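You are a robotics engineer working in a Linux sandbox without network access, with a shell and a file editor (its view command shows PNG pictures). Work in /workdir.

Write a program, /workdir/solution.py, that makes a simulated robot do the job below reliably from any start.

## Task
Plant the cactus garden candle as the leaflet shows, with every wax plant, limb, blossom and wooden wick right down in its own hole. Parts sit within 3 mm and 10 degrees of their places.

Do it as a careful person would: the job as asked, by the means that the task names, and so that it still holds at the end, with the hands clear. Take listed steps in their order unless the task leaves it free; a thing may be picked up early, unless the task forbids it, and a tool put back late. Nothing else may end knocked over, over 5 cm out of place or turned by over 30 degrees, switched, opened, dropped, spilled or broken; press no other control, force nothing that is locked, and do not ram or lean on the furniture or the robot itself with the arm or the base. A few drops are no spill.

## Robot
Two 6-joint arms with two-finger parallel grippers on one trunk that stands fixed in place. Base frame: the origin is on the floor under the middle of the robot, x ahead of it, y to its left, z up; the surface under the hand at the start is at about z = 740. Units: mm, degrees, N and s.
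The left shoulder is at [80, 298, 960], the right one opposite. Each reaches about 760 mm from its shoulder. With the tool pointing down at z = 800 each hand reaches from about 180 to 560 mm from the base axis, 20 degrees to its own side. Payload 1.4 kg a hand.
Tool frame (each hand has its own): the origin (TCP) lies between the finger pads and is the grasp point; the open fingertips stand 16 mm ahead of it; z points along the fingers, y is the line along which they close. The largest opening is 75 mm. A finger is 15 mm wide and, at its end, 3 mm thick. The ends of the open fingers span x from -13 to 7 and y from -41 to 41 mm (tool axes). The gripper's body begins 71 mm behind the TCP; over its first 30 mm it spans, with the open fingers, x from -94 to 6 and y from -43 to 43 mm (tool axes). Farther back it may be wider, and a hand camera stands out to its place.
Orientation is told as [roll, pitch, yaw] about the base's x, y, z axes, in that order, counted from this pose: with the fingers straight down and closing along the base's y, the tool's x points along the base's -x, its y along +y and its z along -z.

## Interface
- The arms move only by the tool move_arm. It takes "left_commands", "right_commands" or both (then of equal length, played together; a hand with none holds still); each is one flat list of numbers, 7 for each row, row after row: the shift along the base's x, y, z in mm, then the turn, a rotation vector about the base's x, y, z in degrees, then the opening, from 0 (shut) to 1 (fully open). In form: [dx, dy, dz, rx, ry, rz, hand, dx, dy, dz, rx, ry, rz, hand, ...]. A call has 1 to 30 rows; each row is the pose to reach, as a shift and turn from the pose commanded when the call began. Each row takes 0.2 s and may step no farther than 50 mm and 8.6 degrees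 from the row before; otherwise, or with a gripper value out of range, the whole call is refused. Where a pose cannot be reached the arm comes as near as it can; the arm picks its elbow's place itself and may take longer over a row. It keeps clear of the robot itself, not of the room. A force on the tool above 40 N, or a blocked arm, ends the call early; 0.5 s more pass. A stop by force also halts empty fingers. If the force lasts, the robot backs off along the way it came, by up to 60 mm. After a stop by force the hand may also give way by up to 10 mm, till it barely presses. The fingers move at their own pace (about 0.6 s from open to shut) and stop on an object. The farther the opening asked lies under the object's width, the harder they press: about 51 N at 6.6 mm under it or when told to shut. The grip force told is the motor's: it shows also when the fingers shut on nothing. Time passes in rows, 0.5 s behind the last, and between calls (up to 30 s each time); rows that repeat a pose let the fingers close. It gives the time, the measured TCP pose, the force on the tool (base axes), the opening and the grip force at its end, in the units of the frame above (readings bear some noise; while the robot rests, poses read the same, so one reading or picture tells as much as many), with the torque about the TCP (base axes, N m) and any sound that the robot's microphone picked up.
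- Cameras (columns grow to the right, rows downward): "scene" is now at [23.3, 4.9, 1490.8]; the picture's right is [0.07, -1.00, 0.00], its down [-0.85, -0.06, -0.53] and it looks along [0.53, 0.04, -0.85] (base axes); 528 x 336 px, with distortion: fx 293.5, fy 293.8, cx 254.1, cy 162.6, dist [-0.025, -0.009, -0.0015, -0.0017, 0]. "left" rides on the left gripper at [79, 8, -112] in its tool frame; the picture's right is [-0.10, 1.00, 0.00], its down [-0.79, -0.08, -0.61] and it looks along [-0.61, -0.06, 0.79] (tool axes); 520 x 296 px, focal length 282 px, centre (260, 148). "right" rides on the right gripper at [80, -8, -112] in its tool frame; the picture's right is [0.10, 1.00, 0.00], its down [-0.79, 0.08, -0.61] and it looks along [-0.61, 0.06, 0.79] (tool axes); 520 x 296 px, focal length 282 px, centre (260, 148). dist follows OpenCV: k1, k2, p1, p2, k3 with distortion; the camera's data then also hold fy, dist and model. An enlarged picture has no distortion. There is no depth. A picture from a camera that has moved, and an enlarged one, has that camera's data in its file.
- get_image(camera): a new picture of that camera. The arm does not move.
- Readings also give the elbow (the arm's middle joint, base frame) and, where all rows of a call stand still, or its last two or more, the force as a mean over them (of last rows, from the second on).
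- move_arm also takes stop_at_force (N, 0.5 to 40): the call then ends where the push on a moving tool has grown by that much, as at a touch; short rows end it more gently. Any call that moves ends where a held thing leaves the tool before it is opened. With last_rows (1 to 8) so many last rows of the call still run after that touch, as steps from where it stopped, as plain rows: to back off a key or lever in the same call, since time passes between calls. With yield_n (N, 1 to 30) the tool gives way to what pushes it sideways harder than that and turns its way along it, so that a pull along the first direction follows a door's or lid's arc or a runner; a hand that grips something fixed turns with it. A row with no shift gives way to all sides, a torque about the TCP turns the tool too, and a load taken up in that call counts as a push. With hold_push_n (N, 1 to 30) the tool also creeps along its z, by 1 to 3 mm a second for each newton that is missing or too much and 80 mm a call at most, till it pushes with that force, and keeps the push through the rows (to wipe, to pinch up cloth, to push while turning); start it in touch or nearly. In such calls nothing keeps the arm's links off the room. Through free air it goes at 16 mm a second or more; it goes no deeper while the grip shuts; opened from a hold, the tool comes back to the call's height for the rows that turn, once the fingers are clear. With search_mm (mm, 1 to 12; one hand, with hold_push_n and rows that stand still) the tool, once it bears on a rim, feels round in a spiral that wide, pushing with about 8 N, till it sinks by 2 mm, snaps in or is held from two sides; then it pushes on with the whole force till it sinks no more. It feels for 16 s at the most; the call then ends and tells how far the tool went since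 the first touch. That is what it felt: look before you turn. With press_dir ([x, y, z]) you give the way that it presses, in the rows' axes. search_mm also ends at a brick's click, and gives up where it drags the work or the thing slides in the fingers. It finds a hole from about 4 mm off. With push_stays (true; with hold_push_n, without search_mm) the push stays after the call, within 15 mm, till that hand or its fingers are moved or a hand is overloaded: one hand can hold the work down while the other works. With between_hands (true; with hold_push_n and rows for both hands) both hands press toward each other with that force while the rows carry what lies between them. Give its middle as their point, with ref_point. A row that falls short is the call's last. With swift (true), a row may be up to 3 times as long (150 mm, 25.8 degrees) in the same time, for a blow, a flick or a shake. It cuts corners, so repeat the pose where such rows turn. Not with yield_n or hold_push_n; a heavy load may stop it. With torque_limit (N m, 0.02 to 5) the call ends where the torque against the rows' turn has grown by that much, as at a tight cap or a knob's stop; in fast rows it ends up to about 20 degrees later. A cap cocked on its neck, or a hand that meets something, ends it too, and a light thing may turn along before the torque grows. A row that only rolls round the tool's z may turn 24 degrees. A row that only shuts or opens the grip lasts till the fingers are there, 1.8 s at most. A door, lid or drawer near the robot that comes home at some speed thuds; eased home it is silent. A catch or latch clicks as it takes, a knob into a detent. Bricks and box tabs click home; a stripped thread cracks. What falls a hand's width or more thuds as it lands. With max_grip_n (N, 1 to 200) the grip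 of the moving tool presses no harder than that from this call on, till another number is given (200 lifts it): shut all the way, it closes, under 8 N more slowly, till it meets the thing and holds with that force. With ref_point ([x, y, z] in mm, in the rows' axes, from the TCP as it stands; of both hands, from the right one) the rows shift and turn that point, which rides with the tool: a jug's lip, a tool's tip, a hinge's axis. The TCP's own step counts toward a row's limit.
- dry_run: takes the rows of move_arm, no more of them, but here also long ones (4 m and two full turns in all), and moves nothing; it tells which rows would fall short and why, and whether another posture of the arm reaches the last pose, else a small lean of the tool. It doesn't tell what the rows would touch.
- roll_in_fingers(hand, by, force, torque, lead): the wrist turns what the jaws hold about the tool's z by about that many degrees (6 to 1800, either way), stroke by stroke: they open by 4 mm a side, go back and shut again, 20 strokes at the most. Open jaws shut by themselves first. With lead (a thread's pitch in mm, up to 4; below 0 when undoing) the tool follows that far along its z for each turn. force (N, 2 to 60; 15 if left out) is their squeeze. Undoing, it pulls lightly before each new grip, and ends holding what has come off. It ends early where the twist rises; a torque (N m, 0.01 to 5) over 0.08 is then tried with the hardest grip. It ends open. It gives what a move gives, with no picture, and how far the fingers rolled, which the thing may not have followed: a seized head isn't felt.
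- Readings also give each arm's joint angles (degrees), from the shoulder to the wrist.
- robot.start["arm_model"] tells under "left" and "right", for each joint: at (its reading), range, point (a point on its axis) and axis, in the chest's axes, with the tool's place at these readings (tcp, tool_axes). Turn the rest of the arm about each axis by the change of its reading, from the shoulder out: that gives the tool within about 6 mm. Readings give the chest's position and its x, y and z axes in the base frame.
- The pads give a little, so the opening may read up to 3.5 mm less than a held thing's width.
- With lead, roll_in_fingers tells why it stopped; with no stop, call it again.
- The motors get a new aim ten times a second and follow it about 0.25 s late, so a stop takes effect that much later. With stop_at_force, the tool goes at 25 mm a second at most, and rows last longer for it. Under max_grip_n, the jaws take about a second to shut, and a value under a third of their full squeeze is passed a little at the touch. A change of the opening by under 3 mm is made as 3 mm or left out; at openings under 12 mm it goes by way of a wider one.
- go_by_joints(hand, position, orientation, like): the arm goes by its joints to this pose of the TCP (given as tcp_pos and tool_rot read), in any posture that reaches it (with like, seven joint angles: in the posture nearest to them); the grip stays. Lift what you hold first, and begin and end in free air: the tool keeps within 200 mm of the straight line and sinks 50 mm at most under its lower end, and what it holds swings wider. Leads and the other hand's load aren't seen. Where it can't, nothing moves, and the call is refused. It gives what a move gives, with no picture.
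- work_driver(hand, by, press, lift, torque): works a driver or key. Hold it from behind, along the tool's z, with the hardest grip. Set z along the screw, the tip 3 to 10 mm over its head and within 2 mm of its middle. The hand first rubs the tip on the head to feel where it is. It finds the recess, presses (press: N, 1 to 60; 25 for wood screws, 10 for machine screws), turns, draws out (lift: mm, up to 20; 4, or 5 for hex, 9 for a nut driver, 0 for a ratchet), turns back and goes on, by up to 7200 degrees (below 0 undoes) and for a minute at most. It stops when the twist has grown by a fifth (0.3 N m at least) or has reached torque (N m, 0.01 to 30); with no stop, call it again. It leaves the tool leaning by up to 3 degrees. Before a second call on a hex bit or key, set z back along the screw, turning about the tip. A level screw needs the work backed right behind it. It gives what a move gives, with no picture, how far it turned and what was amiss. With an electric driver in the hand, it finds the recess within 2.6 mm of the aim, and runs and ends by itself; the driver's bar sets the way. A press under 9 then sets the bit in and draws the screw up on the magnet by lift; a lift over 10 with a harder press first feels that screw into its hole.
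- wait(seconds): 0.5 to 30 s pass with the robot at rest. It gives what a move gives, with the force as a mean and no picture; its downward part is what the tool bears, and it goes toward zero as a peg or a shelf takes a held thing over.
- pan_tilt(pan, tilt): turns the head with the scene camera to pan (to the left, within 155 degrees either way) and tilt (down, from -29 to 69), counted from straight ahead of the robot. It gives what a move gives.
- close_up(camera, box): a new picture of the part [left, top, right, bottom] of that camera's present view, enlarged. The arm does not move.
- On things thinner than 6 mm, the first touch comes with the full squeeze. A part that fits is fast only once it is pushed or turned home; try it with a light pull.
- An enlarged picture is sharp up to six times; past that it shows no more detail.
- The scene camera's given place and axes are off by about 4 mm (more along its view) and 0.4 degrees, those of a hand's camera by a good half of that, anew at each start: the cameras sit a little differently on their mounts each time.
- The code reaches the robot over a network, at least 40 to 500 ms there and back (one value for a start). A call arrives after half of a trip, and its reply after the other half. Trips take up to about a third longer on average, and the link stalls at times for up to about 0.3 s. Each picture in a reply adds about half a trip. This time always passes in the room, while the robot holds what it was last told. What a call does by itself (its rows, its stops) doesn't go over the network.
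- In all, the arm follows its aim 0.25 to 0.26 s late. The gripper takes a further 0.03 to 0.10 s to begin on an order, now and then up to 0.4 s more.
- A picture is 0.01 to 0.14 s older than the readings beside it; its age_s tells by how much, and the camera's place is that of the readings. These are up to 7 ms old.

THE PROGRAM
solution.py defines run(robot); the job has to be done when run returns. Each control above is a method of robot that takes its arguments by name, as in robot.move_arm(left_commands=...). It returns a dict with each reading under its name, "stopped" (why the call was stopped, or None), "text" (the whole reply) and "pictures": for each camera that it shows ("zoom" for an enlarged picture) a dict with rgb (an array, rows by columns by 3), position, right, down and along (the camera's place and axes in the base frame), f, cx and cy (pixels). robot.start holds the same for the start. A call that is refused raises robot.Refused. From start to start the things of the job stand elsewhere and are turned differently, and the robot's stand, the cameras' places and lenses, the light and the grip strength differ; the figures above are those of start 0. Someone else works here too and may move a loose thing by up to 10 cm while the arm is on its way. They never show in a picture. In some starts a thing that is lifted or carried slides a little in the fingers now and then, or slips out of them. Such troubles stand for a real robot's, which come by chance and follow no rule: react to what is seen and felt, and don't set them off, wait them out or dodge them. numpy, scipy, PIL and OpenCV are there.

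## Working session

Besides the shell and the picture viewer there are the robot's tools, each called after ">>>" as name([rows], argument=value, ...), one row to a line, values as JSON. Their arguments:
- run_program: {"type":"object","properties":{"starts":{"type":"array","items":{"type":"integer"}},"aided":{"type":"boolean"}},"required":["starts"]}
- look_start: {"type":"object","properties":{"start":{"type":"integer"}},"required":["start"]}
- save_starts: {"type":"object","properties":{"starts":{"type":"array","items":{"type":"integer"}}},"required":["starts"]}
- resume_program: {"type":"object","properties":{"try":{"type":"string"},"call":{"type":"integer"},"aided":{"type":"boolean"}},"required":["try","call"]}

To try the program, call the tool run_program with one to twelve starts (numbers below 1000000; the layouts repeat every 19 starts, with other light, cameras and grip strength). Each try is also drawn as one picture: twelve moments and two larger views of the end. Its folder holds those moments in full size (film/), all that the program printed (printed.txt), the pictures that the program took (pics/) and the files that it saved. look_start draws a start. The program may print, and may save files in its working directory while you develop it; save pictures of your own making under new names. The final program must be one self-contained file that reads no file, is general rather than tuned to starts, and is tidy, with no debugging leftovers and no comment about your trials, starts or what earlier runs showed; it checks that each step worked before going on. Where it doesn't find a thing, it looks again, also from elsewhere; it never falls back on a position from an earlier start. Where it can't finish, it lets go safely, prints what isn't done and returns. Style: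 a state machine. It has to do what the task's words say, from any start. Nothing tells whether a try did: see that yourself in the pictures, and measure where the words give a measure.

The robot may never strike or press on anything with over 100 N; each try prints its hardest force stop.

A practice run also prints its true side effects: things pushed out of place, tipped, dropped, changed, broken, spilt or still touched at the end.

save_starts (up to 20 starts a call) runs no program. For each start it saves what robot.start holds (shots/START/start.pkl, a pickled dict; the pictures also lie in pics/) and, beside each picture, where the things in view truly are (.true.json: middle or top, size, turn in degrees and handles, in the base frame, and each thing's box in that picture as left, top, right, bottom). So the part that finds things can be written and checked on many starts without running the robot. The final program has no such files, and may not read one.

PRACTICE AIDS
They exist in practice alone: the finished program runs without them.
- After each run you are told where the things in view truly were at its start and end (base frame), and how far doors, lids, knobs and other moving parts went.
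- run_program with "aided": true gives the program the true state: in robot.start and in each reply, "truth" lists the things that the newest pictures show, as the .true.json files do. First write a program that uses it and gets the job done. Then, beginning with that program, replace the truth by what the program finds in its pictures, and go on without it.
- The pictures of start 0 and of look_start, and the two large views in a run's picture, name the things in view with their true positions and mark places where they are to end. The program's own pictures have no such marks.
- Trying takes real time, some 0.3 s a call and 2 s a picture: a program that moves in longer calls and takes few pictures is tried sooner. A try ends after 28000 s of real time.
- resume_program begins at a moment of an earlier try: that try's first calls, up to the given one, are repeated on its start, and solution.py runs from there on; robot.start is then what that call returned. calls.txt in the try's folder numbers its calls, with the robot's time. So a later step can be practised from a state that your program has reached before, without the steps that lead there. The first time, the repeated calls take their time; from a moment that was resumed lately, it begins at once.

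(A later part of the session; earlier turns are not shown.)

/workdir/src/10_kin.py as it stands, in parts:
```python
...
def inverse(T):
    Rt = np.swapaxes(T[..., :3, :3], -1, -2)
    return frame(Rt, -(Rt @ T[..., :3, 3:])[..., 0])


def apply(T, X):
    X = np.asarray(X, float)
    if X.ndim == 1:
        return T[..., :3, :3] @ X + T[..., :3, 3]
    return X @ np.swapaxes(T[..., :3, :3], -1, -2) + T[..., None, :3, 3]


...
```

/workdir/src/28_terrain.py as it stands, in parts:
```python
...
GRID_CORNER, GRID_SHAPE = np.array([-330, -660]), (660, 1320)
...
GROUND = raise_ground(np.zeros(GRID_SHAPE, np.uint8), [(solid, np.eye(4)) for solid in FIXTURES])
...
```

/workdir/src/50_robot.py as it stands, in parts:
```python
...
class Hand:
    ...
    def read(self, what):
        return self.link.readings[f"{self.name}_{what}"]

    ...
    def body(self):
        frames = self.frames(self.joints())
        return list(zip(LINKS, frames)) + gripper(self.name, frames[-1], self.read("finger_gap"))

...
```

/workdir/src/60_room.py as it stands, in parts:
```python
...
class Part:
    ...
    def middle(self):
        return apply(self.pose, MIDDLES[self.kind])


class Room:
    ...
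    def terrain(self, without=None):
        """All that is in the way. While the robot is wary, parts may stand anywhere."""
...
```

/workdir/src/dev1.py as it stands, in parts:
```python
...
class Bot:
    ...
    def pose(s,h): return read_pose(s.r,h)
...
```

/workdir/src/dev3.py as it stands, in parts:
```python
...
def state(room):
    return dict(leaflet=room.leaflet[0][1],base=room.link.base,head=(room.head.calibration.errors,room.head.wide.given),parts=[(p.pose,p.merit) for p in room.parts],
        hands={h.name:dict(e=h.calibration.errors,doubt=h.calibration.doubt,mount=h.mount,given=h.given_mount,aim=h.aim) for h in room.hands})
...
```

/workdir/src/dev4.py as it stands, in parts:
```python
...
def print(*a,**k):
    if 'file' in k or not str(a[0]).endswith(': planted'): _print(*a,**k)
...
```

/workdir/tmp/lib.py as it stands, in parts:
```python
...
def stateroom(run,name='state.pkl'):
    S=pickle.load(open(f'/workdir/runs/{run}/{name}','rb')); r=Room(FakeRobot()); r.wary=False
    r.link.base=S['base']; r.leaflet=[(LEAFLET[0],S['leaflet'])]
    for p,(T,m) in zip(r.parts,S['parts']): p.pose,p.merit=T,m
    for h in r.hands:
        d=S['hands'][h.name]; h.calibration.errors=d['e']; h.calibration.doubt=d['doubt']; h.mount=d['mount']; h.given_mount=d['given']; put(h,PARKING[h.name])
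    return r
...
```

```bash
cd /workdir && cat src/80_job.py src/dev3.py src/dev4.py tmp/e.py
```

```text
GRIP_FORCE = 20.0
ATTEMPTS = 5


def peg_length(part):
    return -SOLIDS[part.kind][0].corners[:, 2].min()


class Job:
    """The state machine. Each state is a method that gives the next one."""

    def __init__(self, robot):
        self.room, self.goals = Room(robot), leaflet_goals()
        self.goal, self.part, self.way, self.grasp = None, None, None, None
        self.moves, self.troubles, self.inspections = 0, 0, 0

    def run(self):
        state = self.get_ready
        while state:
            try:
                state = state()
            except (Trouble, self.room.link.robot.Refused) as trouble:
                print(f"{self.part or 'start'}: {trouble}")
                state = self.recover

    # -- states
    def get_ready(self):
        for hand in self.room.hands:
            hand.grip(FULL_OPENING)
            hand.travel([PARKING[hand.name]])
        self.room.find_board()
        for hand in self.room.hands:
            self.room.calibrate(hand)
            self.room.go(hand, PARKING[hand.name])
        return self.take_stock

    def take_stock(self):
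        self.room.park()
        self.room.audit()
        self.room.survey()
        for goal in self.goals:
            if goal.part and not (goal.ready() and goal.holds(goal.part.pose, 6, 20)):
                goal.part = None
        return self.choose

    def choose(self):
        loose = [part for part in self.room.lying() if all(goal.part is not part for goal in self.goals)]
        waiting = [goal for goal in self.goals if not goal.part and goal.ready() and goal.failures < ATTEMPTS]
        if not waiting:
            return self.finish
        self.goal = min(waiting, key=lambda goal: (goal.step, goal.failures))
        ways = [(self.planner(part).from_rest(), part) for part in loose if str(part) == self.goal.name]
        self.way, self.part = min(ways, key=lambda entry: entry[0].cost, default=(Way(), None))
        if self.way.hand is None:
            self.goal.failures += 1
            return self.choose
        return self.pick

    def pick(self):
        hand = self.way.hand
        if not self.seize(hand, self.way.grasp, self.way.width):
            self.part.pose = None
            return self.take_stock
        hand.glide(LIFT * UP)
        return self.check_hold

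    def check_hold(self):
        if not self.refit_held(self.room.observe(self.part.points(), self.part), 3, 7):
            raise Trouble("it is not seen in the fingers")
        return self.plan_on

    def plan_on(self):
        self.way = self.planner(self.part).from_hand(self.holder(), self.grasp)
        if self.way.hand is None:
            raise Trouble("it cannot be planted from this grasp")
        return self.hand_over if self.way.target is None else self.line_up

    def hand_over(self):
        giver = self.holder()
        self.room.go(giver, self.way.meeting)
        if not self.seize(giver.other, self.way.next_grasp, self.way.next_width):
            raise Trouble("it is not seen between the hands")
        self.let_go(giver)
        return self.check_hold

    def line_up(self):
        hand, room = self.holder(), self.room
        room.go(hand, hand.solve(self.tool_over(LIFT))[0])
        hand.creep(self.tool_over(peg_length(self.part) + 9), 6 * UP, fresh=True)
        views = []
        for _ in range(4):
            views += self.look_at_seat([hand.other], views)
            self.find_seat(views)
            if sum(view.hand is hand.other and view.slack < 1 for view in views) > 1:
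                break
        if not self.refit_held(views, 3, 7):
            raise Trouble("it is not seen over its hole")
        return self.insert

    def insert(self):
        hand, peg = self.holder(), peg_length(self.part)
        for _ in range(3):
            if np.linalg.norm(hand.creep(self.tool_over(peg + 4), 6 * UP)[:2]) < 0.9:
                break
        hand.creep_on(self.tool_over(0))
        for force, sway in ((1.5, 0), (2.5, 3), (4, 4.5), (5, 6)):
            hand.press(self.tool_over(0), self.seat()[:3, 3], force, sway)
            if self.part.pose[2, 3] < self.seat()[2, 3] + 1.5:
                break
        hand.press(self.tool_over(max(self.part.pose[2, 3] - self.seat()[2, 3], 0)), self.seat()[:3, 3], 0.5)
        seen = any(self.refit_held(self.look_at_seat(movers), 2, 5) for movers in ([], [hand.other]))
        if not seen or self.part.pose[2, 3] > self.seat()[2, 3] + 4 or not same_place(self.part.kind, self.part.pose, self.seat(), 7, 15):
            raise Trouble("it has not gone into its hole")
        return self.release

    def release(self):
        seat = self.seat()
        self.let_go(self.holder())
        self.part.pose = seat
        if not self.room.refit(self.part, self.look_at_seat([]), 2, 5):
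            self.part.pose = None
        elif same_place(self.part.kind, self.part.pose, seat, 2.5, 9):
            self.part.pose = seat
            if self.goal.holds(seat, 3, 10):
                self.goal.part = self.part
                print(f"{self.part}: planted")
        return self.take_stock

    def recover(self):
        self.troubles += 1
        if self.goal:
            self.goal.failures += 1
        if self.troubles > 25:
            return None
        hand = self.holder()
        if hand and hand.read("finger_gap") > hand.width / 2 - 1.5:
            if self.goal.failures >= ATTEMPTS:
                return None
            hand.glide(20 * UP)
            return self.check_hold
        if hand:
            hand.part, self.part.pose = None, None
            hand.glide(20 * UP)
        return self.take_stock

    def finish(self):
        self.room.park()
        for goal in self.goals:
            if not goal.part:
                print(f"Not done: the {goal.name} is not planted.")

    # -- what the states share
    def holder(self):
        return next((hand for hand in self.room.hands if hand.part), None)

    def planner(self, part):
        return Planner(self.room, part, self.goal.poses(part.kind), self.goal.failures)

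    def seat(self):
        """The pose that the held part is to get, which follows the part that it is set on."""
        return self.way.target

    def tool_over(self, height):
        return shifted(self.seat(), height * UP) @ inverse(self.holder().hold)

    def look_at_seat(self, movers, before=()):
        points = np.vstack([self.part.points(), apply(self.seat(), np.repeat(CROSS * [25, 25, 0], 4, axis=0))])
        peg = apply(self.part.pose, [(0, 0, -depth) for depth in (3, 5, 7, 9)])
        mouth = apply(self.seat(), 4 * CROSS[[0, 1, 3, 4]] + UP)
        return self.room.observe(points, self.part, movers, 18, np.vstack([peg, mouth]), before)

    def find_seat(self, views):
        """Mends the views by the hole, or the views and the seat by the part that it is on."""
        X = self.way.target[:3, 3]
        if not self.goal.carrier or not self.goal.holds(self.way.target, 3, 10):
            for view in views:
                if view.slack > 0.7:
                    miss = find_hole(view, PEGS[self.part.kind], self.way.target, self.part.body())
                    if miss is not None:
                        view.mend(miss, 0.4)
        else:
            carrier = self.goal.carrier.part
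            before = carrier.pose
            if not self.room.refit(carrier, views, 0.3, np.array([1, 1, 2]), about=frame(p=before[:3, 3])):
                raise Trouble(f"the {carrier} is not seen")
            self.way.target = shifted(self.way.target, apply(carrier.pose @ inverse(before), X) - X)

    def refit_held(self, views, shift, turn):
        hand = self.holder()
        about = frame(hand.tool()[:3, :3], apply(hand.tool(), [0, 0, 8]))
        slack = min([view.slack for view in views if view.hand is hand], default=2.0)
        return self.room.refit(self.part, views, np.array([shift, slack + 0.5, shift]), np.array([0.6, 1, 0.6]) * turn, 2 * shift, about)

    def seize(self, hand, grasp, width):
        """Closes a hand on the part, unless that is not seen where it was thought to be."""
        room, part = self.room, self.part
        hand.grip(opened(width, TAKING))
        room.go(hand, hand.solve(backed(part.pose @ grasp, STANDOFF))[0])
        before, tool = part.pose, part.pose @ grasp
        start = -10 * tool[:3, 2]
        hand.creep(backed(tool, STANDOFF - 10), start, fresh=True)
        views = room.observe(part.points(), part)
        found = self.refit_held(views, 2, 5) if hand.other.part else room.refit(part, views, np.array([1.5, 1.5, 0.8]), 4)
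        if not found or not same_place(part.kind, part.pose, before, 7, 12):
            hand.glide(start)
            return False
        tool = frame(tool[:3, :3], (part.pose @ grasp)[:3, 3])
        for _ in range(3):
            if np.linalg.norm(hand.creep(tool, start)) < 1.5:
                break
        hand.grip(0, max_grip_n=GRIP_FORCE)
        if not -6 < hand.read("finger_gap") - width < 4:
            hand.grip(opened(width, TAKING))
            hand.glide(-STANDOFF * tool[:3, 2])
            raise Trouble("the fingers have not closed on it")
        self.grasp = inverse(part.pose) @ tool
        hand.part, hand.hold, hand.width = part, inverse(self.grasp), width
        hand.carry()
        return True

    def let_go(self, hand):
        """Opens a hand as far as there is room, and draws it back along its fingers."""
        tool, openings = hand.tool(), opened(hand.width, np.array([LEAVING, 5.5, 8, 11, 15]))
        q = hand.solve(backed(tool, 0))[0]
        clear = hand.room(np.array([q] * len(openings)), self.room.terrain(), 0, openings) > 0
        hand.part = None
        hand.grip(openings[max(np.argmin(np.append(clear, False)) - 1, 0)])
        hand.glide(-STANDOFF * tool[:3, 2])


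def run(robot):
    Job(robot).run()


import pickle, os, time
np.set_printoptions(precision=2,suppress=True,linewidth=190)
START=int(os.getcwd().split('start')[-1]) if 'start' in os.getcwd() else -1
CENTRES=[(563,80),(613,-70),(513,80),(613,-20),(513,-70),(563,80),(613,80),(513,30),(563,-20),(513,-20),(613,-20),(613,-20),(513,-120),(563,-20),(613,-20),(563,-120),(563,30),(513,-70),(563,-20)]
C0=np.array([*CENTRES[START%19],0.])
LOG=[]
def pack(v):
    d={k:x for k,x in v.__dict__.items() if k not in('chroma','robot','nearest','plain')}
    if hasattr(v,'robot'): d['robot_poses']=np.array([p for s,p in v.robot])
    return d
def keep(tag,v,**k): LOG.append(dict(tag=tag,v=pack(v) if v is not None else None,**k)); return v
def save(): pickle.dump(LOG,open('log.pkl','wb'))
def tool(p,az=0,lean=0,roll=0): return frame(tool_turn(az,lean,roll),p)
def setup(robot):
    room=Room(robot); t=time.process_time()
    for h in room.hands: h.travel([PARKING[h.name]])
    room.find_board()
    for h in room.hands:
        m=h.mount.copy(); room.calibrate(h); room.go(h,PARKING[h.name])
        pass
    return room
KIND={'large barrel cactus':('large barrel','green'),'small barrel cactus':('small barrel','teal'),'tall cactus trunk':('trunk','green'),'large cactus pad':('large pad','lime'),'small cactus pad':('small pad','lime'),'wooden wick':('wick','brown'),'cactus arm':('arm','green'),
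 'purple rosette':('leafy rosette','purple'),'white rosette':('pale rosette','white'),'green rosette':('plump rosette','green'),'blue rosette':('plump rosette','blue'),'red rosette':('rose','red'),'pink blossom':('blossom','pink'),'yellow blossom':('blossom','yellow'),'orange blossom':('blossom','orange')}
import glob
def start_truth():
    truth=pickle.load(open(glob.glob(f'/workdir/runs/00[89]_start{START%19}/log.pkl')[0],'rb'))[-1]['truth']
    return [t for t in truth if t['name']!='wooden wick']+[dict(name='wooden wick',centre=C0+(-150,y,769),size=[12,2,34],tilt=0,yaw=-90,foot_top_z=[752,786]) for y in (-275,-350)]
def box_centre(p):
    c=np.vstack([s.corners for s in SOLIDS[p.kind]]); return apply(p.pose,(c.min(0)+c.max(0))/2)
def compare(room,truth,loud=False):
    for t in truth:
        if t['name'] not in KIND: continue
        P=[p for p in room.parts if (p.kind,p.colour)==KIND[t['name']] and p.pose is not None]
        X=np.array(t['centre'])-C0
        if not P: print('MISSING',t['name'],X); continue
        p=min(P,key=lambda p:np.linalg.norm(box_centre(p)-X)); d=box_centre(p)-X; tilt=np.degrees(np.arccos(np.clip(p.pose[2,2],-1,1)))
        if loud or np.abs(d).max()>2 or abs(tilt-t['tilt'])>5 or p.merit<0.55: print(t['name'],X,'d',d,'tilt',t['tilt'],'%.0f merit %.2f'%(tilt,p.merit))
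def state(room):
    return dict(leaflet=room.leaflet[0][1],base=room.link.base,head=(room.head.calibration.errors,room.head.wide.given),parts=[(p.pose,p.merit) for p in room.parts],
        hands={h.name:dict(e=h.calibration.errors,doubt=h.calibration.doubt,mount=h.mount,given=h.given_mount,aim=h.aim) for h in room.hands})
REFUSED=[]
def accepts(self,rows):
    R=rows[::-(len(rows) // 30 + 1)][:30][::-1]
    try: text=self.link.call("dry_run", **self.commands(R))['text']
    except self.link.robot.Refused as e: text='fall short REFUSED '+str(e)
    if 'fall short' in text:
        REFUSED.append((self.name,self.aim,np.array(R),text)); pickle.dump(REFUSED,open('refused.pkl','wb'))
    return 'fall short' not in text
Hand.accepts=accepts


# ---- dev harness: logging of states, fits and creeps; checkpoints for resume
import copy
TRACE=open('trace.txt','w'); CALLS=[0]; FITS=[]; T0=time.time()
def note(*a):
    print(*a,file=TRACE,flush=True)
_call=Link.call
def call(self,name,**k):
    CALLS[0]+=1; r=_call(self,name,**k)
    if 'truth' in r: self.truth=r['truth']
    if name=='move_arm' and (r['stopped'] or 'sound' in r['text'] or 'thud' in r['text'] or 'click' in r['text']): note('   !!',r['stopped'],[l for l in r['text'].split('\n') if 'sound' in l or 'thud' in l or 'click' in l])
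    return r
Link.call=call
def rel(A,B):
    D=inverse(A)@B; return '%s %s'%(D[:3,3].round(1),np.degrees(rotvec(D[:3,:3])).round(1))
_fit_part=fit_part; LAST=[None]
def fit_part(*a,**k):
    LAST[0]=_fit_part(*a,**k); return LAST[0]
_refit=Room.refit
def refit(self,part,views,*a,**k):
    before=part.pose; packed=[pack(v) for v in views]; others=[(p.kind,p.colour,p.pose) for p in self.parts]; sl=[v.slack for v in views]
    for d in packed: d['hand']=d['hand'].name if d['hand'] else None
    ok=_refit(self,part,views,*a,**k); f=LAST[0]
    if not views: note('   refit NO VIEWS'); return ok
    D=f.pose@inverse(before)
    note('   refit#%d %s %s agree %.2f clash %.2f spill %.2f moved'%(len(FITS),part,ok,f.agree,f.clash,f.spill),(f.pose[:3,3]-before[:3,3]).round(1),np.degrees(rotvec(D[:3,:3])).round(1),
         ' '.join('%s(%.1f)%s'%(v.hand.name[0] if v.hand else 's',s,m.round(1)) for v,s,m in zip(views,sl,f.shifts)))
    FITS.append(1); os.makedirs('fits',exist_ok=True)
    for d in packed: d['rgb']=cv2.imencode('.png',d['rgb'])[1]
    pickle.dump(dict(views=packed,part=self.parts.index(part),before=before,after=f.pose,shifts=f.shifts,parts=others,args=a,kw=k,leaflet=self.leaflet[0][1],ok=ok),open('fits/%03d.pkl'%(len(FITS)-1),'wb'))
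    return ok
Room.refit=refit
def wrap(cls,name):
    f=getattr(cls,name)
    def g(self,*a,**k):
        r=f(self,*a,**k); note('   ',self.name[0],name,r.round(1) if r is not None else a[0],'gap',self.read('finger_gap') if name=='grip' else '','F',self.read('wrist_force')); return r
    setattr(cls,name,g)
wrap(Hand,'creep')
_press=Hand.press
def press(self,T,at,force,sway=0):
    _press(self,T,at,force,sway); note('    press',force,sway,'part at',(self.part.pose[:3,3]-at).round(1) if self.part else '','F',self.read('wrist_force'))
Hand.press=press
KLOG=[]
_send=Hand.send
def send(self,rows,**k):
    _send(self,rows,**k); KLOG.append((self.name,self.aim,self.joints(),self.read('wrist_force'),self.read('torque'))); pickle.dump(KLOG,open('k.pkl','wb'))
Hand.send=send
_grip=Hand.grip
def grip(self,o,**k):
    _grip(self,o,**k)
    if o==0: note('    closed',self.name,self.read('finger_gap'),self.read('gripper_force'))
Hand.grip=grip
def light(v):
    w=View.__new__(View); w.f,w.centre,w.pose,w.given,w.size,w.cast,w.slack=v.f,v.centre,v.pose,v.given,v.size,v.cast,v.slack; return w.__dict__
def heavy(d):
    w=View.__new__(View); w.__dict__.update(d); return w
def calstate(c): return dict(errors=c.errors,doubt=c.doubt,sightings=[(r,light(v),X,s) for r,v,X,s in c.sightings])
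def setcal(c,d): c.errors,c.doubt,c.sightings=d['errors'],d['doubt'],[(r,heavy(v),X,s) for r,v,X,s in d['sightings']]
def checkpoint(job,name):
    r=job.room; idx=lambda p: None if p is None else r.parts.index(p)
    S=state(r); S.update(calls=CALLS[0],name=name,free=r.link.free,readings={k:v for k,v in r.link.readings.items() if k not in('pictures','truth')},tools=r.link.tools,
        headcal=calstate(r.head.calibration),wide=light(r.head.wide),goals=[(idx(g.part),g.failures) for g in job.goals],goal=job.goals.index(job.goal) if job.goal else None,part=idx(job.part),
        grasp=job.grasp,way=job.way and dict(job.way.__dict__,hand=job.way.hand and job.way.hand.name),
        more={h.name:dict(cal=calstate(h.calibration),part=idx(h.part),**{k:getattr(h,k) for k in('opening','hold','width','cast','lag','side','play')}) for h in r.hands})
    os.makedirs('cp',exist_ok=True); pickle.dump(S,open('cp/%d.pkl'%CALLS[0],'wb'))
def restore(robot,path):
    S=pickle.load(open(path,'rb')); robot_start=robot.start
    class Shim:
        Refused=robot.Refused; start=pickle.load(open(glob.glob('/workdir/shots/*/start.pkl')[0],'rb'))
    job=Job(Shim()); r=job.room; r.link.robot=robot; r.link.readings=S['readings']; r.link.tools=S['tools']; r.link.base=S['base']; r.link.free=S['free']; r.wary=False
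    r.leaflet=[(LEAFLET[0],S['leaflet'])]; setcal(r.head.calibration,S['headcal']); r.head.wide=heavy(S['wide']); CALLS[0]=S['calls']
    P=lambda k: None if k is None else r.parts[k]
    for p,(T,m) in zip(r.parts,S['parts']): p.pose,p.merit=T,m
    for h in r.hands:
        d=S['hands'][h.name]; h.mount,h.given_mount,h.aim=d['mount'],d['given'],d['aim']; m=dict(S['more'][h.name]); setcal(h.calibration,m.pop('cal')); h.part=P(m.pop('part')); h.__dict__.update(m)
    for g,(k,f) in zip(job.goals,S['goals']): g.part,g.failures=P(k),f
    job.goal=None if S['goal'] is None else job.goals[S['goal']]; job.part=P(S['part']); job.grasp=S.get('grasp',S['way'] and S['way']['grasp'])
    if S['way']: job.way=Way(**dict(S['way'],hand=next((h for h in r.hands if h.name==S['way']['hand']),None)))
    return job,S['name']
def lean(T): return np.degrees(np.arccos(-T[2,2]))
def drive(job,name,stop=lambda job,name:False):
    state=getattr(job,name); t0=time.process_time()
    while state and not stop(job,state.__name__):
        name=state.__name__
        if name in('choose','line_up','hand_over'): checkpoint(job,name)
        w=job.way; extra=''
        if name=='pick': extra='%s %s cost %.1f lean %.0f w %.0f at %s tilt %.0f'%(job.part,w.hand.name,w.cost,lean(job.part.pose@w.grasp),w.width,job.part.pose[:3,3].round(0),np.degrees(np.arccos(job.part.pose[2,2].clip(-1,1))))
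        if name=='line_up': extra='cost %.1f lean %.0f to %s'%(w.cost,lean(w.target@w.grasp),w.target[:3,3].round(0))
        if name=='hand_over': extra='cost %.1f w %.0f'%(w.cost,w.next_width)
        note('%s @%d t%.0f cpu%.0f'%(name,CALLS[0],job.room.link.readings['t'],time.process_time()-t0),extra)
        try: state=state()
        except (Trouble,job.room.link.robot.Refused) as trouble:
            note('   TROUBLE',trouble); print(job.part,name,trouble,'@',CALLS[0]); state=job.recover
    print('planted',sum(g.part is not None for g in job.goals),'missing',[g.name for g in job.goals if not g.part],'real %.0f cpu %.0f'%(time.time()-T0,time.process_time()-t0))
_print=print
def print(*a,**k):
    if 'file' in k or not str(a[0]).endswith(': planted'): _print(*a,**k)
def run(robot):
    path=open('/workdir/tmp/resume.txt').read().strip() if robot.start['t']>1 else None
    job,name=restore(robot,path) if path else (Job(robot),'get_ready')
    drive(job,name,STOP)
def STOP(job,name): return job.troubles>8
```

```bash
cd /workdir && ls runs | tail -8 && cut -c1-170 runs/030_start9/trace.txt | head -120
```

```text
025_start0
025_start1
026_start0
027_start8
027_start9
028_start9
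029_start9
030_start9
choose @1225 t1946 cpu0 
pick @1225 t1946 cpu0 white pale rosette right cost 1.4 lean 0 w 31 at [-150. -200.  763.] tilt 0
    r creep [1.9 0.8 2.3] gap  F [-1.5, -0.1, 0.3]
   refit#0 white pale rosette True agree 0.82 clash 0.00 spill 0.00 moved [0.9 0.4 0.8] [ 2.  -2.8 -0.8] r(0.4)[0.1 0.2] s(1.0)[ 0.7 -0.1]
    r creep [-0.3 -0.8 -0.5] gap  F [0.1, -0.1, 0.4]
    closed right 27.9 16.0
check_hold @1235 t1968 cpu1 
   refit#1 white pale rosette True agree 0.46 clash 0.00 spill 0.00 moved [ 1.  -0.3  1.4] [-0.8 -4.8 -0.6] r(0.4)[-0. -0.] s(1.0)[ 0.2 -0.1]
plan_on @1238 t1968 cpu1 
line_up @1238 t1968 cpu1 cost 3.2 lean 8 to [ -34. -114.  783.]
    r creep [ 0.7 -0.4  2. ] gap  F [0.3, 0.2, 0.2]
   refit#2 white pale rosette True agree 0.31 clash 0.00 spill 0.02 moved [-0.3  0.6 -1.2] [1.2 0.6 2.3] l(2.0)[-0.5  4.2] r(0.4)[-0.   0.3] s(1.0)[0.1 0.1] l(0.4)[-0.2  
insert @1260 t2002 cpu3 
    r creep [ 1.3 -0.2  1.6] gap  F [-0.3, 0.3, -0.3]
    r creep [-1.3  1.1  0.2] gap  F [-0.1, -0.7, 1.5]
    r creep [1.4 0.4 0. ] gap  F [-3.1, -1.1, 0.2]
    press 1.5 0 part at [ 0.8 -0.3  0.5] F [0.2, 0.2, 2.0]
    press 0.5 0 part at [ 0.5 -0.1  0.8] F [-2.3, -0.7, -0.8]
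   refit#3 white pale rosette True agree 0.26 clash 0.00 spill 0.00 moved [-1.3  0.3  1.9] [-1.7 -1.2 -0.7] l(2.3)[-0.6  2.7] r(0.4)[-0.1  0.1] s(1.0)[-0.1  0.5]
release @1270 t2020 cpu3 
   refit#4 white pale rosette True agree 0.81 clash 0.00 spill 0.05 moved [ 1.7 -0.4  1.6] [ -7.  -13.1   1.5] l(2.3)[ 0.4 -3.2] r(0.4)[-0.   0.1] s(1.0)[0.  0.2]
take_stock @1276 t2027 cpu3 
choose @1284 t2042 cpu4 
pick @1284 t2042 cpu5 white pale rosette right cost 2.6 lean 15 w 31 at [ -32. -114.  785.] tilt 15
    r creep [1.5 2.3 3.2] gap  F [-2.7, -0.6, 0.0]
   refit#5 white pale rosette True agree 0.52 clash 0.00 spill 0.01 moved [-0.3 -1.4  0.2] [-3.9  0.9  2.7] r(0.4)[-0.1 -0. ] s(1.0)[-0.2 -0.3]
    r creep [-1.  -1.4 -1.1] gap  F [-0.3, -0.6, 1.6]
    r creep [ 0.9  0.8 -0.4] gap  F [-0.6, 0.6, 0.5]
    closed right 27.9 16.7
check_hold @1295 t2068 cpu5 
   refit#6 white pale rosette True agree 0.44 clash 0.00 spill 0.03 moved [ 1.5 -1.   0.8] [ 0.2  1.9 -0.8] r(0.4)[-0.1  0. ]
plan_on @1298 t2068 cpu5 
line_up @1298 t2068 cpu5 cost 0.8 lean 4 to [ -34. -114.  783.]
    r creep [1.5 0.2 2.1] gap  F [1.0, -1.2, 0.8]
   refit#7 white pale rosette True agree 0.33 clash 0.00 spill 0.00 moved [-5.8  0.   6.5] [ 7.5  6.4 -0. ] l(0.4)[-0.6 -1. ] r(2.0)[-2.7 -2.7] l(0.4)[-1.   0.9]
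insert @1313 t2089 cpu6 
    r creep [-0.4  0.6 -3. ] gap  F [1.5, 0.9, 3.3]
    press 1.5 0 part at [ 0.6 -1.4 15.2] F [0.2, 0.4, 6.4]
    press 2.5 3 part at [ 1.2 -1.8 15.2] F [1.0, 1.2, 8.6]
    press 4 4.5 part at [ 1.4 -2.  15. ] F [0.3, 0.0, 9.2]
    press 5 6 part at [ 1.4 -1.4 14.4] F [-4.6, -2.3, 9.6]
    press 0.5 0 part at [ 2.2 -2.7 16.5] F [4.0, 2.8, 0.7]
   refit#8 white pale rosette True agree 0.39 clash 0.00 spill 0.00 moved [-0.1 -0.4 -1. ] [-3.9  0.8  0.3] l(0.4)[ 0. -0.] r(2.0)[-0.2 -0.3]
   TROUBLE it has not gone into its hole
recover @1323 t2123 cpu6 
check_hold @1324 t2127 cpu6 
   refit#9 white pale rosette True agree 0.39 clash 0.00 spill 0.01 moved [ 0.7  2.5 -0. ] [12.7 -0.1 -2.3] l(0.4)[0.3 0.2] r(2.0)[ 1.4 -0.2] s(1.0)[ 2.1 -1.6]
plan_on @1328 t2127 cpu6 
line_up @1328 t2127 cpu7 cost 6.8 lean 15 to [-150. -200.  763.]
    r creep [-1.9  0.1 -1. ] gap  F [1.2, -0.8, 1.0]
   refit#10 white pale rosette True agree 0.31 clash 0.00 spill 0.00 moved [ 0.9 -1.5 -4.4] [-2.3  6.4  2.3] l(0.4)[0. 0.] r(0.4)[-0.1 -0. ] s(1.0)[0.2 0.3] l(0.4)[ 0.  -
insert @1343 t2151 cpu8 
    r creep [ 4.  -0.8  4.3] gap  F [-3.2, -0.3, 1.3]
    r creep [0.5 0.3 1. ] gap  F [-4.6, -0.7, 0.3]
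    press 1.5 0 part at [1.6 0.2 8.2] F [2.2, 0.2, 6.5]
    press 2.5 3 part at [1.1 0.5 8. ] F [-1.0, -1.0, 6.9]
    press 4 4.5 part at [0.5 0.8 7.7] F [1.0, -0.6, 7.4]
    press 5 6 part at [0.2 0.6 7.6] F [-1.2, -0.1, 9.4]
    press 0.5 0 part at [-0.6  0.4  8.5] F [1.4, -0.4, 2.0]
   refit#11 white pale rosette True agree 0.37 clash 0.00 spill 0.00 moved [-0.1  0.  -2.3] [ 0.6  4.6 -1. ] l(0.4)[ 0.  -0.1] r(0.4)[ 0.  -0.1] s(1.0)[ 0.  -0.1]
   TROUBLE it has not gone into its hole
recover @1355 t2187 cpu8 
check_hold @1356 t2192 cpu8 
   refit#12 white pale rosette True agree 0.51 clash 0.00 spill 0.00 moved [-3.3  1.2  3.9] [ 3.2  8.1 -1.5] l(0.4)[-0.2  0.1] r(0.4)[-0.1  0.1] s(1.0)[ 0.3 -0.8]
plan_on @1360 t2192 cpu9 
line_up @1360 t2192 cpu9 cost 1.4 lean 10 to [ -34. -114.  783.]
    r creep [1.2 0.4 2.2] gap  F [-0.2, -0.6, 0.2]
   refit#13 white pale rosette True agree 0.43 clash 0.00 spill 0.01 moved [-0.4 -2.4 -0.4] [-5.   4.1  0.9] l(0.4)[-0.   0.2] r(2.0)[-0.   1.7] s(1.0)[ 0.3 -1.1] l(0.4)[
insert @1374 t2213 cpu9 
    r creep [ 0.2 -1.4 -0.7] gap  F [-0.1, -0.8, 0.1]
    r creep [ 0.5 -0.1  1.1] gap  F [4.1, 1.8, -0.6]
    press 1.5 0 part at [-0.5  0.1  0.9] F [1.3, 0.6, 2.2]
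    press 0.5 0 part at [-0.7 -0.2  1.2] F [-1.4, -0.9, -0.5]
   refit#14 white pale rosette True agree 0.34 clash 0.00 spill 0.00 moved [ 0.3  1.2 -0. ] [ 1.3 -1.2 -0.2] r(2.0)[-0.  -0.8] s(1.0)[-0.3 -0.2]
release @1382 t2231 cpu10 
   refit#15 white pale rosette True agree 0.77 clash 0.00 spill 0.00 moved [-1.1  0.5  1.9] [2.1 1.2 0.7] l(2.0)[0.6 0.1] r(2.0)[0.2 0.4] s(1.0)[-0.1  0. ]
take_stock @1388 t2237 cpu10 
choose @1396 t2252 cpu11 
pick @1396 t2252 cpu12 green arm right cost 1.4 lean 45 w 17 at [  45. -230.  757.] tilt 0
    r creep [ 0.5 -0.4  0.8] gap  F [-1.1, 0.3, 0.3]
   refit#16 green arm True agree 0.64 clash 0.00 spill 0.00 moved [0.5 0.2 0.1] [ 0.4 -1.7  1.7] r(2.0)[0.7 1.3] s(1.0)[0.3 0.2]
    r creep [-0.5 -0.6 -0.5] gap  F [-1.2, 0.4, 0.4]
    closed right 16.1 17.3
check_hold @1406 t2276 cpu12 
   refit#17 green arm True agree 0.39 clash 0.00 spill 0.00 moved [0.8 0.3 0.5] [-1.4  0.1  1. ] r(2.0)[0.2 0.3]
plan_on @1409 t2276 cpu12 
line_up @1409 t2276 cpu12 cost 1.8 lean 44 to [ 30.  37. 824.]
    r creep [ 1.9 -0.8  1.7] gap  F [0.4, 1.3, 0.4]
   refit#18 green trunk True agree 0.63 clash 0.00 spill 0.01 moved [ 0.3 -0.2  0. ] [-0.1  0.2 -0.4] l(2.0)[0.3 2.2] r(2.0)[-1.1  1.9]
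   refit#19 green trunk True agree 0.55 clash 0.00 spill 0.00 moved [ 0.2 -0.2 -0.1] [-0.4 -0.2 -0.7] l(0.4)[-0.1  0.2] r(0.4)[ 0. -0.] l(2.0)[-0.   0.2]
   refit#20 green arm True agree 0.21 clash 0.00 spill 0.00 moved [-2.5  0.9  0.4] [-0.5 -0.4  1.1] l(0.3)[-0.1  0. ] r(0.3)[-0.  0.] l(0.4)[-0.1  0. ]
insert @1420 t2292 cpu13 
    r creep [-0.7  0.9 -0.2] gap  F [2.6, 1.4, -0.4]
    r creep [ 0.   1.  -0.5] gap  F [-0.5, 0.1, 0.1]
    r creep [-0.1  0.1  0.9] gap  F [-0.8, -1.0, -1.0]
    press 1.5 0 part at [-0.7  2.5  0.7] F [0.5, 0.5, 1.5]
    press 0.5 0 part at [-0.1  2.8  0.6] F [0.4, -0.7, 0.2]
   refit#21 green arm False agree 0.03 clash 0.00 spill 0.00 moved [ 0.7  0.1 -0.1] [-0.9 -1.  -0.1] l(2.0)[0.3 0.2] r(2.0)[ 0.4 -0.4]
   refit#22 green arm True agree 0.05 clash 0.00 spill 0.00 moved [ 0.3  0.2 -0.1] [-0.3 -1.3 -0.1] l(2.0)[-0.3  0.6] r(2.0)[ 0.3 -0.3]
release @1435 t2316 cpu14 
   refit#23 green arm True agree 0.38 clash 0.00 spill 0.00 moved [-1.   1.2  0.7] [0.7 0.2 0.1] l(2.0)[ 0.5 -0.1] r(2.0)[0.6 0.2]
take_stock @1440 t2323 cpu14 
choose @1448 t2338 cpu15 
pick @1448 t2338 cpu16 green arm right cost 0.5 lean 38 w 17 at [-175. -372.  757.] tilt 0
    r creep [-0.4 -0.4  0.2] gap  F [0.7, 0.8, 0.5]
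   refit#24 green arm True agree 0.84 clash 0.00 spill 0.00 moved [ 1.3 -0.8  0.3] [-0.8 -1.1 -0.9] r(0.4)[-0.   0.1]
    r creep [0.8 0.5 1.4] gap  F [-0.6, 0.4, 1.0]
    r creep [-0.8 -0.   0.2] gap  F [-0.8, 0.9, 0.5]
    closed right 16.0 16.0
check_hold @1458 t2363 cpu16 
   refit#25 green arm True agree 0.33 clash 0.00 spill 0.00 moved [0.2 0.4 0.9] [-0.6  0.4  0. ] r(0.4)[0.1 0. ]
plan_on @1460 t2363 cpu16 
line_up @1460 t2363 cpu16 cost 0.0 lean 36 to [ 30. -27. 836.]
    r creep [ 1.5 -0.1  2.4] gap  F [4.0, 2.3, 0.5]
   refit#26 green trunk True agree 0.61 clash 0.00 spill 0.00 moved [ 0.4  0.4 -0.1] [ 0.2 -0.2 -0.2] l(0.4)[0.4 0.3] r(2.0)[1.3 1.5]
   refit#27 green trunk True agree 0.62 clash 0.00 spill 0.00 moved [ 0.2  0.2 -0.1] [ 0.3 -0.2  0.4] l(0.3)[0. 0.] r(0.4)[-0.1 -0.1] l(0.4)[0. 0.]
   refit#28 green arm True agree 0.34 clash 0.00 spill 0.00 moved [-1.9 -1.4  1.3] [-1.   0.8 -0.2] l(0.3)[-0.   0.1] r(0.3)[ 0.  -0.1] l(0.3)[-0. -0.]
insert @1470 t2376 cpu17 
    r creep [ 1.2 -0.1  1.8] gap  F [1.3, 1.0, 0.3]
    r creep [ 0.6 -0.6 -0.2] gap  F [0.2, -0.2, 0.8]
```

```bash
cd /workdir && cat tmp/p1.py tmp/f.py tmp/cp.py tmp/lib.py tmp/ed.py
```

```text
exec(open('tmp/lib.py').read())
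def runof(k): return sorted(glob.glob(f'runs/02[234]_start{k}/state.pkl'))[-1].split('/')[1]
def lean(T): return np.degrees(np.arccos(-T[2,2]))
def simulate(k,only=None):
    room=stateroom(runof(k)); goals=leaflet_goals(); out=[]
    for goal in goals:
        t=time.process_time(); cands=[p for p in room.parts if str(p)==goal.name and all(g.part is not p for g in goals)]; kind=cands[0].kind; P=goal.poses(kind)[0][0]
        if only and not re.search(only,goal.name): part=cands[0]; part.pose=P; goal.part=part; continue
        ways=[(Planner(room,p,goal.poses(kind),0).from_rest(),p) for p in cands]
        way,part=min(ways,key=lambda e:e[0].cost); txt='%.1f '%way.cost; cost=way.cost
        for n in range(6):
            if way.hand is None: txt+='FAIL'; cost=99; break
            h=way.hand
            if h.part is None: txt+='%s%.0f/w%.0f'%(h.name[0].upper(),lean(part.pose@way.grasp),way.width)
            if way.target is not None:
                h.part=None; part.pose=way.target; txt+='>%.0f'%lean(part.pose@way.grasp)
                if apart(part.pose,P)[0]<3:
                    if SYMMETRY[part.kind]==2 and apart(part.pose,P)[1]>90: txt+=' flipped'
                    break
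                txt+=' seat(%d,%d) '%tuple(part.pose[:2,3]); way=Planner(room,part,goal.poses(kind),0).from_rest()
            else:
                h.part=None; o=h.other; o.part=part; o.hold=inverse(way.next_grasp); o.width=way.next_width; part.pose=h.frames(way.meeting)[-1]@inverse(way.grasp)
                txt+=' PASS w%.0f'%o.width; way=Planner(room,part,goal.poses(kind),0).from_hand(o,way.next_grasp)
        for h in room.hands: h.part=None
        part.pose=P; goal.part=part
        if cost>LIMIT: out.append(f"{goal.name.split(' ',1)[1] if 'ros' not in goal.name and 'bloss' not in goal.name else goal.name.split()[0]}: {txt} [{time.process_time()-t:.0f}s]")
    print(k,int(room.link.base[0,3]),'; '.join(out),flush=True)
LIMIT=8
if __name__=='__main__':
    for k in sys.argv[2:]: simulate(int(k),sys.argv[1])
exec(open('tmp/lib.py').read())
def loadfit(run,k):
    F=pickle.load(open(f'runs/{run}/fits/{k:03d}.pkl','rb')); V=[]
    for d in F['views']:
        d=dict(d); d['rgb']=cv2.imdecode(d['rgb'],1); v=asview(d); v.robot=list(zip(ROBOT_SOLIDS,v.robot_poses)); V.append(v)
    r=Room.__new__(Room); r.parts=[Part(*e) for e in KIT]; r.hands=[]; r.leaflet=[(LEAFLET[0],F['leaflet'])]
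    for p,e in zip(r.parts,F['parts']): p.pose=e[2]
    return F,V,r,r.parts[F['part']]
def show(run,k,n=300,extra=None,rad=None):
    F,V,r,p=loadfit(run,k); ims=[]
    for v,s in zip(V,F['shifts']):
        X=apply(F['after'],MIDDLES[p.kind]); sight=r.sight(v,p.colour,p.middle(),p)
        im=draw(v,[]); im=tint(v,sight,im) if TINT else im
        v.pose=shifted(v.pose,-v.pose[:3,:2]@s)
        im=draw(v,[(s_,F['after']) for s_ in SOLIDS[p.kind]],(0,255,255),im)
        im=crop(im,v,X,rad or SIZES[p.kind]/2+6,n); cv2.putText(im,'%d %s'%(k,str(v.hand)[0]),(3,14),0,0.5,(0,0,255),1); ims.append(im)
    return ims
TINT=True
if __name__=='__main__':
    ims=[]
    for a in sys.argv[2:]:
        if a=='-': TINT=False
        else: ims+=show(sys.argv[1],int(a))
    c=min(len(ims),4); ims+=[np.zeros_like(ims[0])]*(-len(ims)%c)
    cv2.imwrite('tmp/o.png',np.vstack([np.hstack(ims[i:i+c]) for i in range(0,len(ims),c)]))
import os,sys
os.chdir('/workdir'); exec(open('tmp/lib.py').read())
_k=KIND
exec(open('src/dev3.py').read()); exec(open('src/dev4.py').read().replace("open('trace.txt','w')","sys.stdout"))
def load(run,n):
    job,name=restore(FakeRobot(),f'runs/{run}/cp/{n}.pkl'); return job,job.room,name
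import pickle,time,sys,glob,re
sys.path.insert(0,'/workdir')
for f in sorted(glob.glob('/workdir/src/[0-9]*.py')): exec(compile(open(f).read(),f,'exec'))
from mont import mont,scatter
np.set_printoptions(precision=2,suppress=True,linewidth=190)
def asview(d):
    v=View.__new__(View); v.cast=0j; v.__dict__.update(d); return v
def loadlog(run):
    L=pickle.load(open(f'/workdir/runs/{run}/log.pkl','rb'))
    for l in L:
        if isinstance(l,dict) and l.get('v'): l['v']=asview(l['v'])
    return L
def rectify(v,F,xr,yr,s=8,grid=5):
    """picture of the plane z=0 of frame F; x right, y up"""
    xs=np.arange(xr[0],xr[1],1/s); ys=np.arange(yr[1],yr[0],-1/s)
    X=np.stack([*np.meshgrid(xs,ys),np.zeros((len(ys),len(xs)))],-1)
    uv=v.project(apply(F,X.reshape(-1,3))).reshape(len(ys),len(xs),2).astype(np.float32)-0.5
    im=cv2.remap(np.ascontiguousarray(v.rgb[...,::-1]),uv,None,cv2.INTER_CUBIC)
    im=(255*(im/255.)**0.7).astype(np.uint8); o=im.copy()
    for x in range(int(np.ceil(xr[0]/grid))*grid,int(xr[1]),grid):
        c=int((x-xr[0])*s); cv2.line(o,(c,0),(c,len(ys)),(255,0,0),1); cv2.putText(im,str(x),(c+1,10),0,0.35,(0,0,200),1); cv2.putText(o,str(x),(c+1,10),0,0.35,(0,0,200),1)
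    for y in range(int(np.ceil(yr[0]/grid))*grid,int(yr[1]),grid):
        r=int((yr[1]-y)*s); cv2.line(o,(0,r),(len(xs),r),(255,0,0),1); cv2.putText(im,str(y),(0,r-1),0,0.35,(0,0,200),1); cv2.putText(o,str(y),(0,r-1),0,0.35,(0,0,200),1)
    return cv2.addWeighted(im,0.7,o,0.3,0)
def draw(v,bodies,col=(0,255,255),im=None,gamma=0.7):
    if im is None: im=np.ascontiguousarray((255*(v.rgb[...,::-1]/255.)**gamma).astype(np.uint8))
    for s,T in bodies:
        uv=v.project(apply(T,s.corners))-0.5
        cv2.polylines(im,[cv2.convexHull((np.clip(uv,-3000,3000)*16).astype(np.int32))],True,col,1,cv2.LINE_AA,4)
    return im
KIND={'large barrel cactus':('large barrel','green'),'small barrel cactus':('small barrel','teal'),'tall cactus trunk':('trunk','green'),'large cactus pad':('large pad','lime'),'small cactus pad':('small pad','lime'),'wooden wick':('wick','brown'),'cactus arm':('arm','green'),
 'purple rosette':('leafy rosette','purple'),'white rosette':('pale rosette','white'),'green rosette':('plump rosette','green'),'blue rosette':('plump rosette','blue'),'red rosette':('rose','red'),'pink blossom':('blossom','pink'),'yellow blossom':('blossom','yellow'),'orange blossom':('blossom','orange')}
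def tint(v,sight,im):
    im=im.copy(); 
    for m,c in ((sight.inside,(255,0,255)),):
        e=m&~morph(m,cv2.MORPH_ERODE,1); im[e]=c
    u=~sight.inside&~sight.outside; im[u]=(im[u]*0.6+np.array([100,0,0])).astype(np.uint8)
    return im
ROBOT_SOLIDS=[s for h in SIDE for s in LINKS+[b for b,_ in gripper(h,np.eye(4),0)]]
_load=loadlog
def loadlog(run):
    L=_load(run)
    for l in L:
        if isinstance(l,dict) and l.get('v') and hasattr(l['v'],'robot_poses'): l['v'].robot=list(zip(ROBOT_SOLIDS,l['v'].robot_poses))
    return L
def crop(im,v,X,r,n=300):
    c=v.project(X); s=v.scale(X); k=n/2/(r*s)
    im=cv2.warpAffine(im,np.array([[k,0,n/2-k*c[0]],[0,k,n/2-k*c[1]]]),(n,n),flags=cv2.INTER_LINEAR)
    return np.ascontiguousarray(im[::-1,::-1]) if v.size[0]==520 else im
def fakeroom(L):
    r=Room.__new__(Room); r.parts=[Part(*e) for e in KIT]; r.hands=[]; r.leaflet=[(LEAFLET[0],L[0]['leaflet'])]; r.wary=False; r.terrains={}
    r.link=type('L',(),{})(); r.link.base=L[0]['base']; return r
def groups(L):
    G={}
    for l in L:
        if l['tag']=='part': G.setdefault(tuple(l['X']),[]).append(l)
    return list(G.values())

class FakeRobot:
    class Refused(Exception): pass
    def __init__(s):
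        s.start=pickle.load(open(glob.glob('/workdir/shots/*/start.pkl')[0],'rb'))
    def dry_run(s,**k): return dict(text='ok')
def stateroom(run,name='state.pkl'):
    S=pickle.load(open(f'/workdir/runs/{run}/{name}','rb')); r=Room(FakeRobot()); r.wary=False
    r.link.base=S['base']; r.leaflet=[(LEAFLET[0],S['leaflet'])]
    for p,(T,m) in zip(r.parts,S['parts']): p.pose,p.merit=T,m
    for h in r.hands:
        d=S['hands'][h.name]; h.calibration.errors=d['e']; h.calibration.doubt=d['doubt']; h.mount=d['mount']; h.given_mount=d['given']; put(h,PARKING[h.name])
    return r
def put(h,q):
    h.aim=np.array(q,float); h.link.tools[h.name]=forward(h.name,h.aim)
    if h.part: h.part.pose=h.tool()@h.hold
def sub(f,a,b):
    f='/workdir/src/'+f; s=open(f).read(); assert s.count(a)==1,(f,a,s.count(a)); open(f,'w').write(s.replace(a,b))
def between(f,a,b,new):
    f='/workdir/src/'+f; s=open(f).read(); assert s.count(a)==1,(f,a,s.count(a)); i=s.index(a); j=s.index(b,i) if b else len(s); open(f,'w').write(s[:i]+new+s[j:])
```

```bash
cd /workdir && export OMP_NUM_THREADS=1 && cat > tmp/q1.py <<'EOF'
exec(open('tmp/lib.py').read())
def runof(k): return sorted(glob.glob(f'runs/02[234]_start{k}/state.pkl'))[-1].split('/')[1]
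for k in range(19):
    room=stateroom(runof(k)); B=inverse(room.link.base)
    out=[]
    for p in room.parts:
        if p.pose is None: out.append(f'{p} NONE'); continue
        X=apply(B,p.middle()); d=min(np.hypot(X[0]-60,X[1]-s*300) for s in (1,-1))
        if d>600: out.append('%s (%d,%d) d%d tilt%d'%(p,X[0],X[1],d,np.degrees(np.arccos(p.pose[2,2].clip(-1,1)))))
    print(k,'; '.join(out))
EOF
python3 tmp/q1.py; ls runs/02[234]_start3 runs/02[234]_start10; ls shots | head -30
```

```text
0 
1 
2 
3 green large barrel (767,206) d713 tilt179; lime large pad (657,-227) d602 tilt0; teal small barrel (806,304) d746 tilt32; green plump rosette (710,380) d655 tilt0
4 
5 teal small barrel (696,529) d676 tilt176; green arm (662,-157) d619 tilt0
6 green large barrel (661,270) d601 tilt1; lime large pad (659,-129) d623 tilt1; purple leafy rosette (710,-308) d650 tilt0
7 
8 green large barrel (697,170) d651 tilt175
9 
10 green trunk (690,253) d632 tilt90; teal small barrel (655,389) d602 tilt0
11 teal small barrel (702,356) d645 tilt0
12 
13 
14 green large barrel (678,192) d627 tilt0
15 green large barrel (752,130) d713 tilt86; purple leafy rosette (674,-489) d642 tilt0
16 teal small barrel (666,379) d611 tilt0
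17 
18 
runs/022_start3:
calls.txt
film
film.png
pics
printed.txt
solution.py

runs/023_start3:
calls.txt
film
film.png
log.pkl
pics
printed.txt
refused.pkl
solution.py
state.pkl

runs/024_start10:
calls.txt
film
film.png
log.pkl
pics
printed.txt
solution.py
state.pkl
0
1
10
11
12
13
14
15
16
17
18
2
3
4
5
6
7
8
9
```

View /workdir/runs/023_start3/film.png

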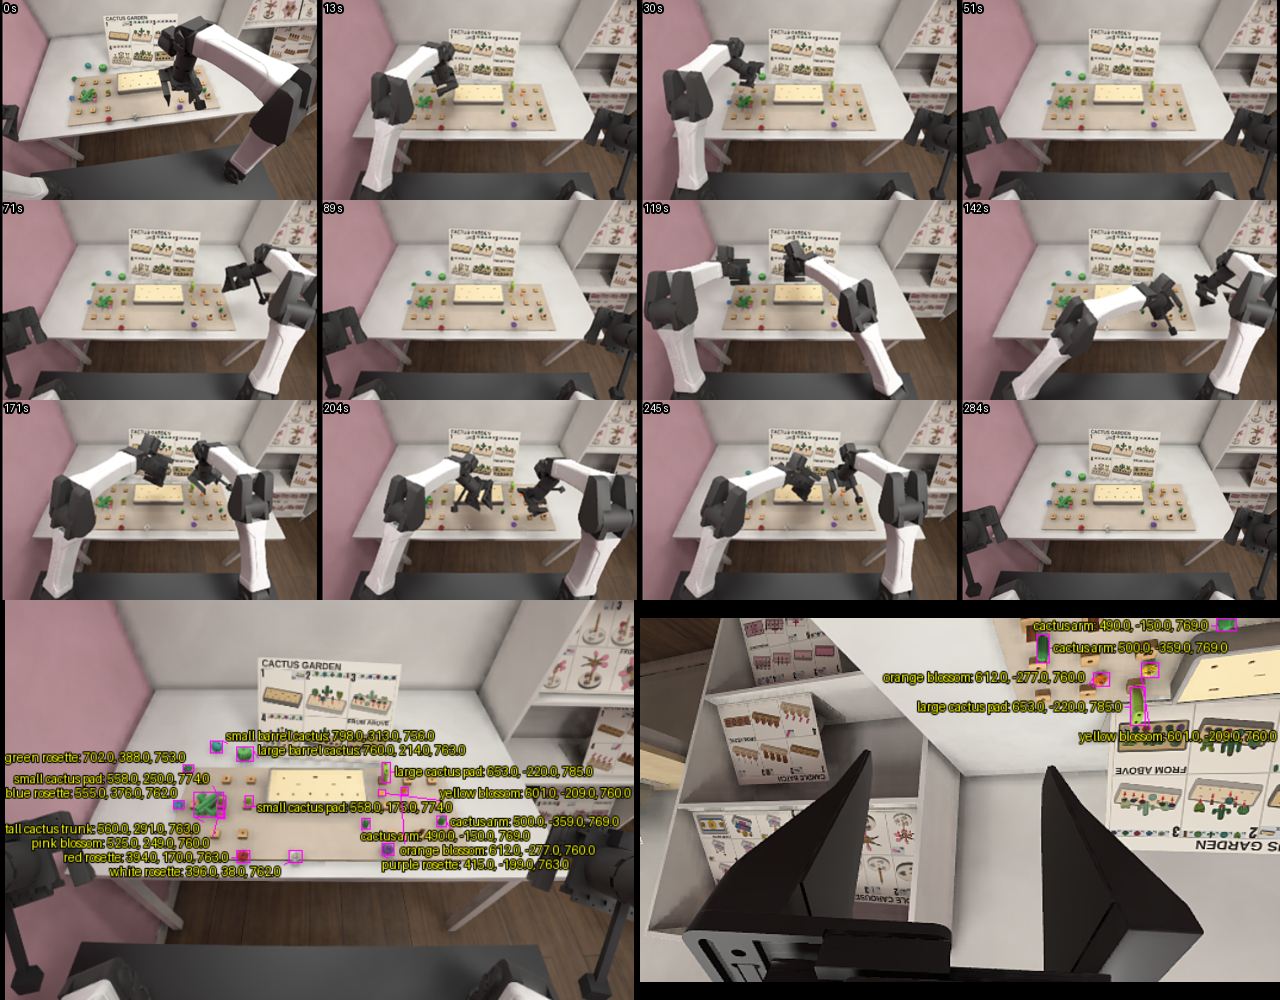

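```bash
cd /workdir && export OMP_NUM_THREADS=1 && cat > tmp/q2.py <<'EOF'
exec(open('tmp/lib.py').read())
def runof(k): return sorted(glob.glob(f'runs/02[234]_start{k}/state.pkl'))[-1].split('/')[1]
COL=dict(green=(40,140,40),lime=(60,200,150),teal=(150,150,40),brown=(40,80,140),purple=(160,60,140),red=(40,40,200),blue=(200,120,60),white=(255,255,255),pink=(180,140,250),yellow=(0,220,250),orange=(0,140,255))
def topview(room,extra=[],s=1.0,x0=-330,x1=330):
    H=room.terrain().heights; im=np.dstack([(120+2*GROUND.astype(int)).clip(0,255)]*3).astype(np.uint8)
    def px(X): return np.c_[(X[:,1]-GRID_CORNER[1]),(X[:,0]-GRID_CORNER[0])]
    for solid,pose in room.leaflet: cv2.polylines(im,[cv2.convexHull(px(apply(pose,solid.corners)).astype(np.int32))],True,(0,0,0),1)
    for p in room.parts:
        if p.pose is None: continue
        for solid,pose in p.body(): cv2.fillConvexPoly(im,cv2.convexHull(px(apply(pose,solid.corners)).astype(np.int32)),COL[p.colour])
    for solid,pose in extra: cv2.polylines(im,[cv2.convexHull(px(apply(pose,solid.corners)).astype(np.int32))],True,(255,0,0),1)
    return np.ascontiguousarray(im[::-1,::-1])
if __name__=='__main__':
    ims=[topview(stateroom(runof(int(k))))[40:600] for k in sys.argv[1:]]
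    cv2.imwrite('tmp/o.png',np.vstack(ims))
EOF
python3 tmp/q2.py 3 10 15
```

```text
(no output)
```

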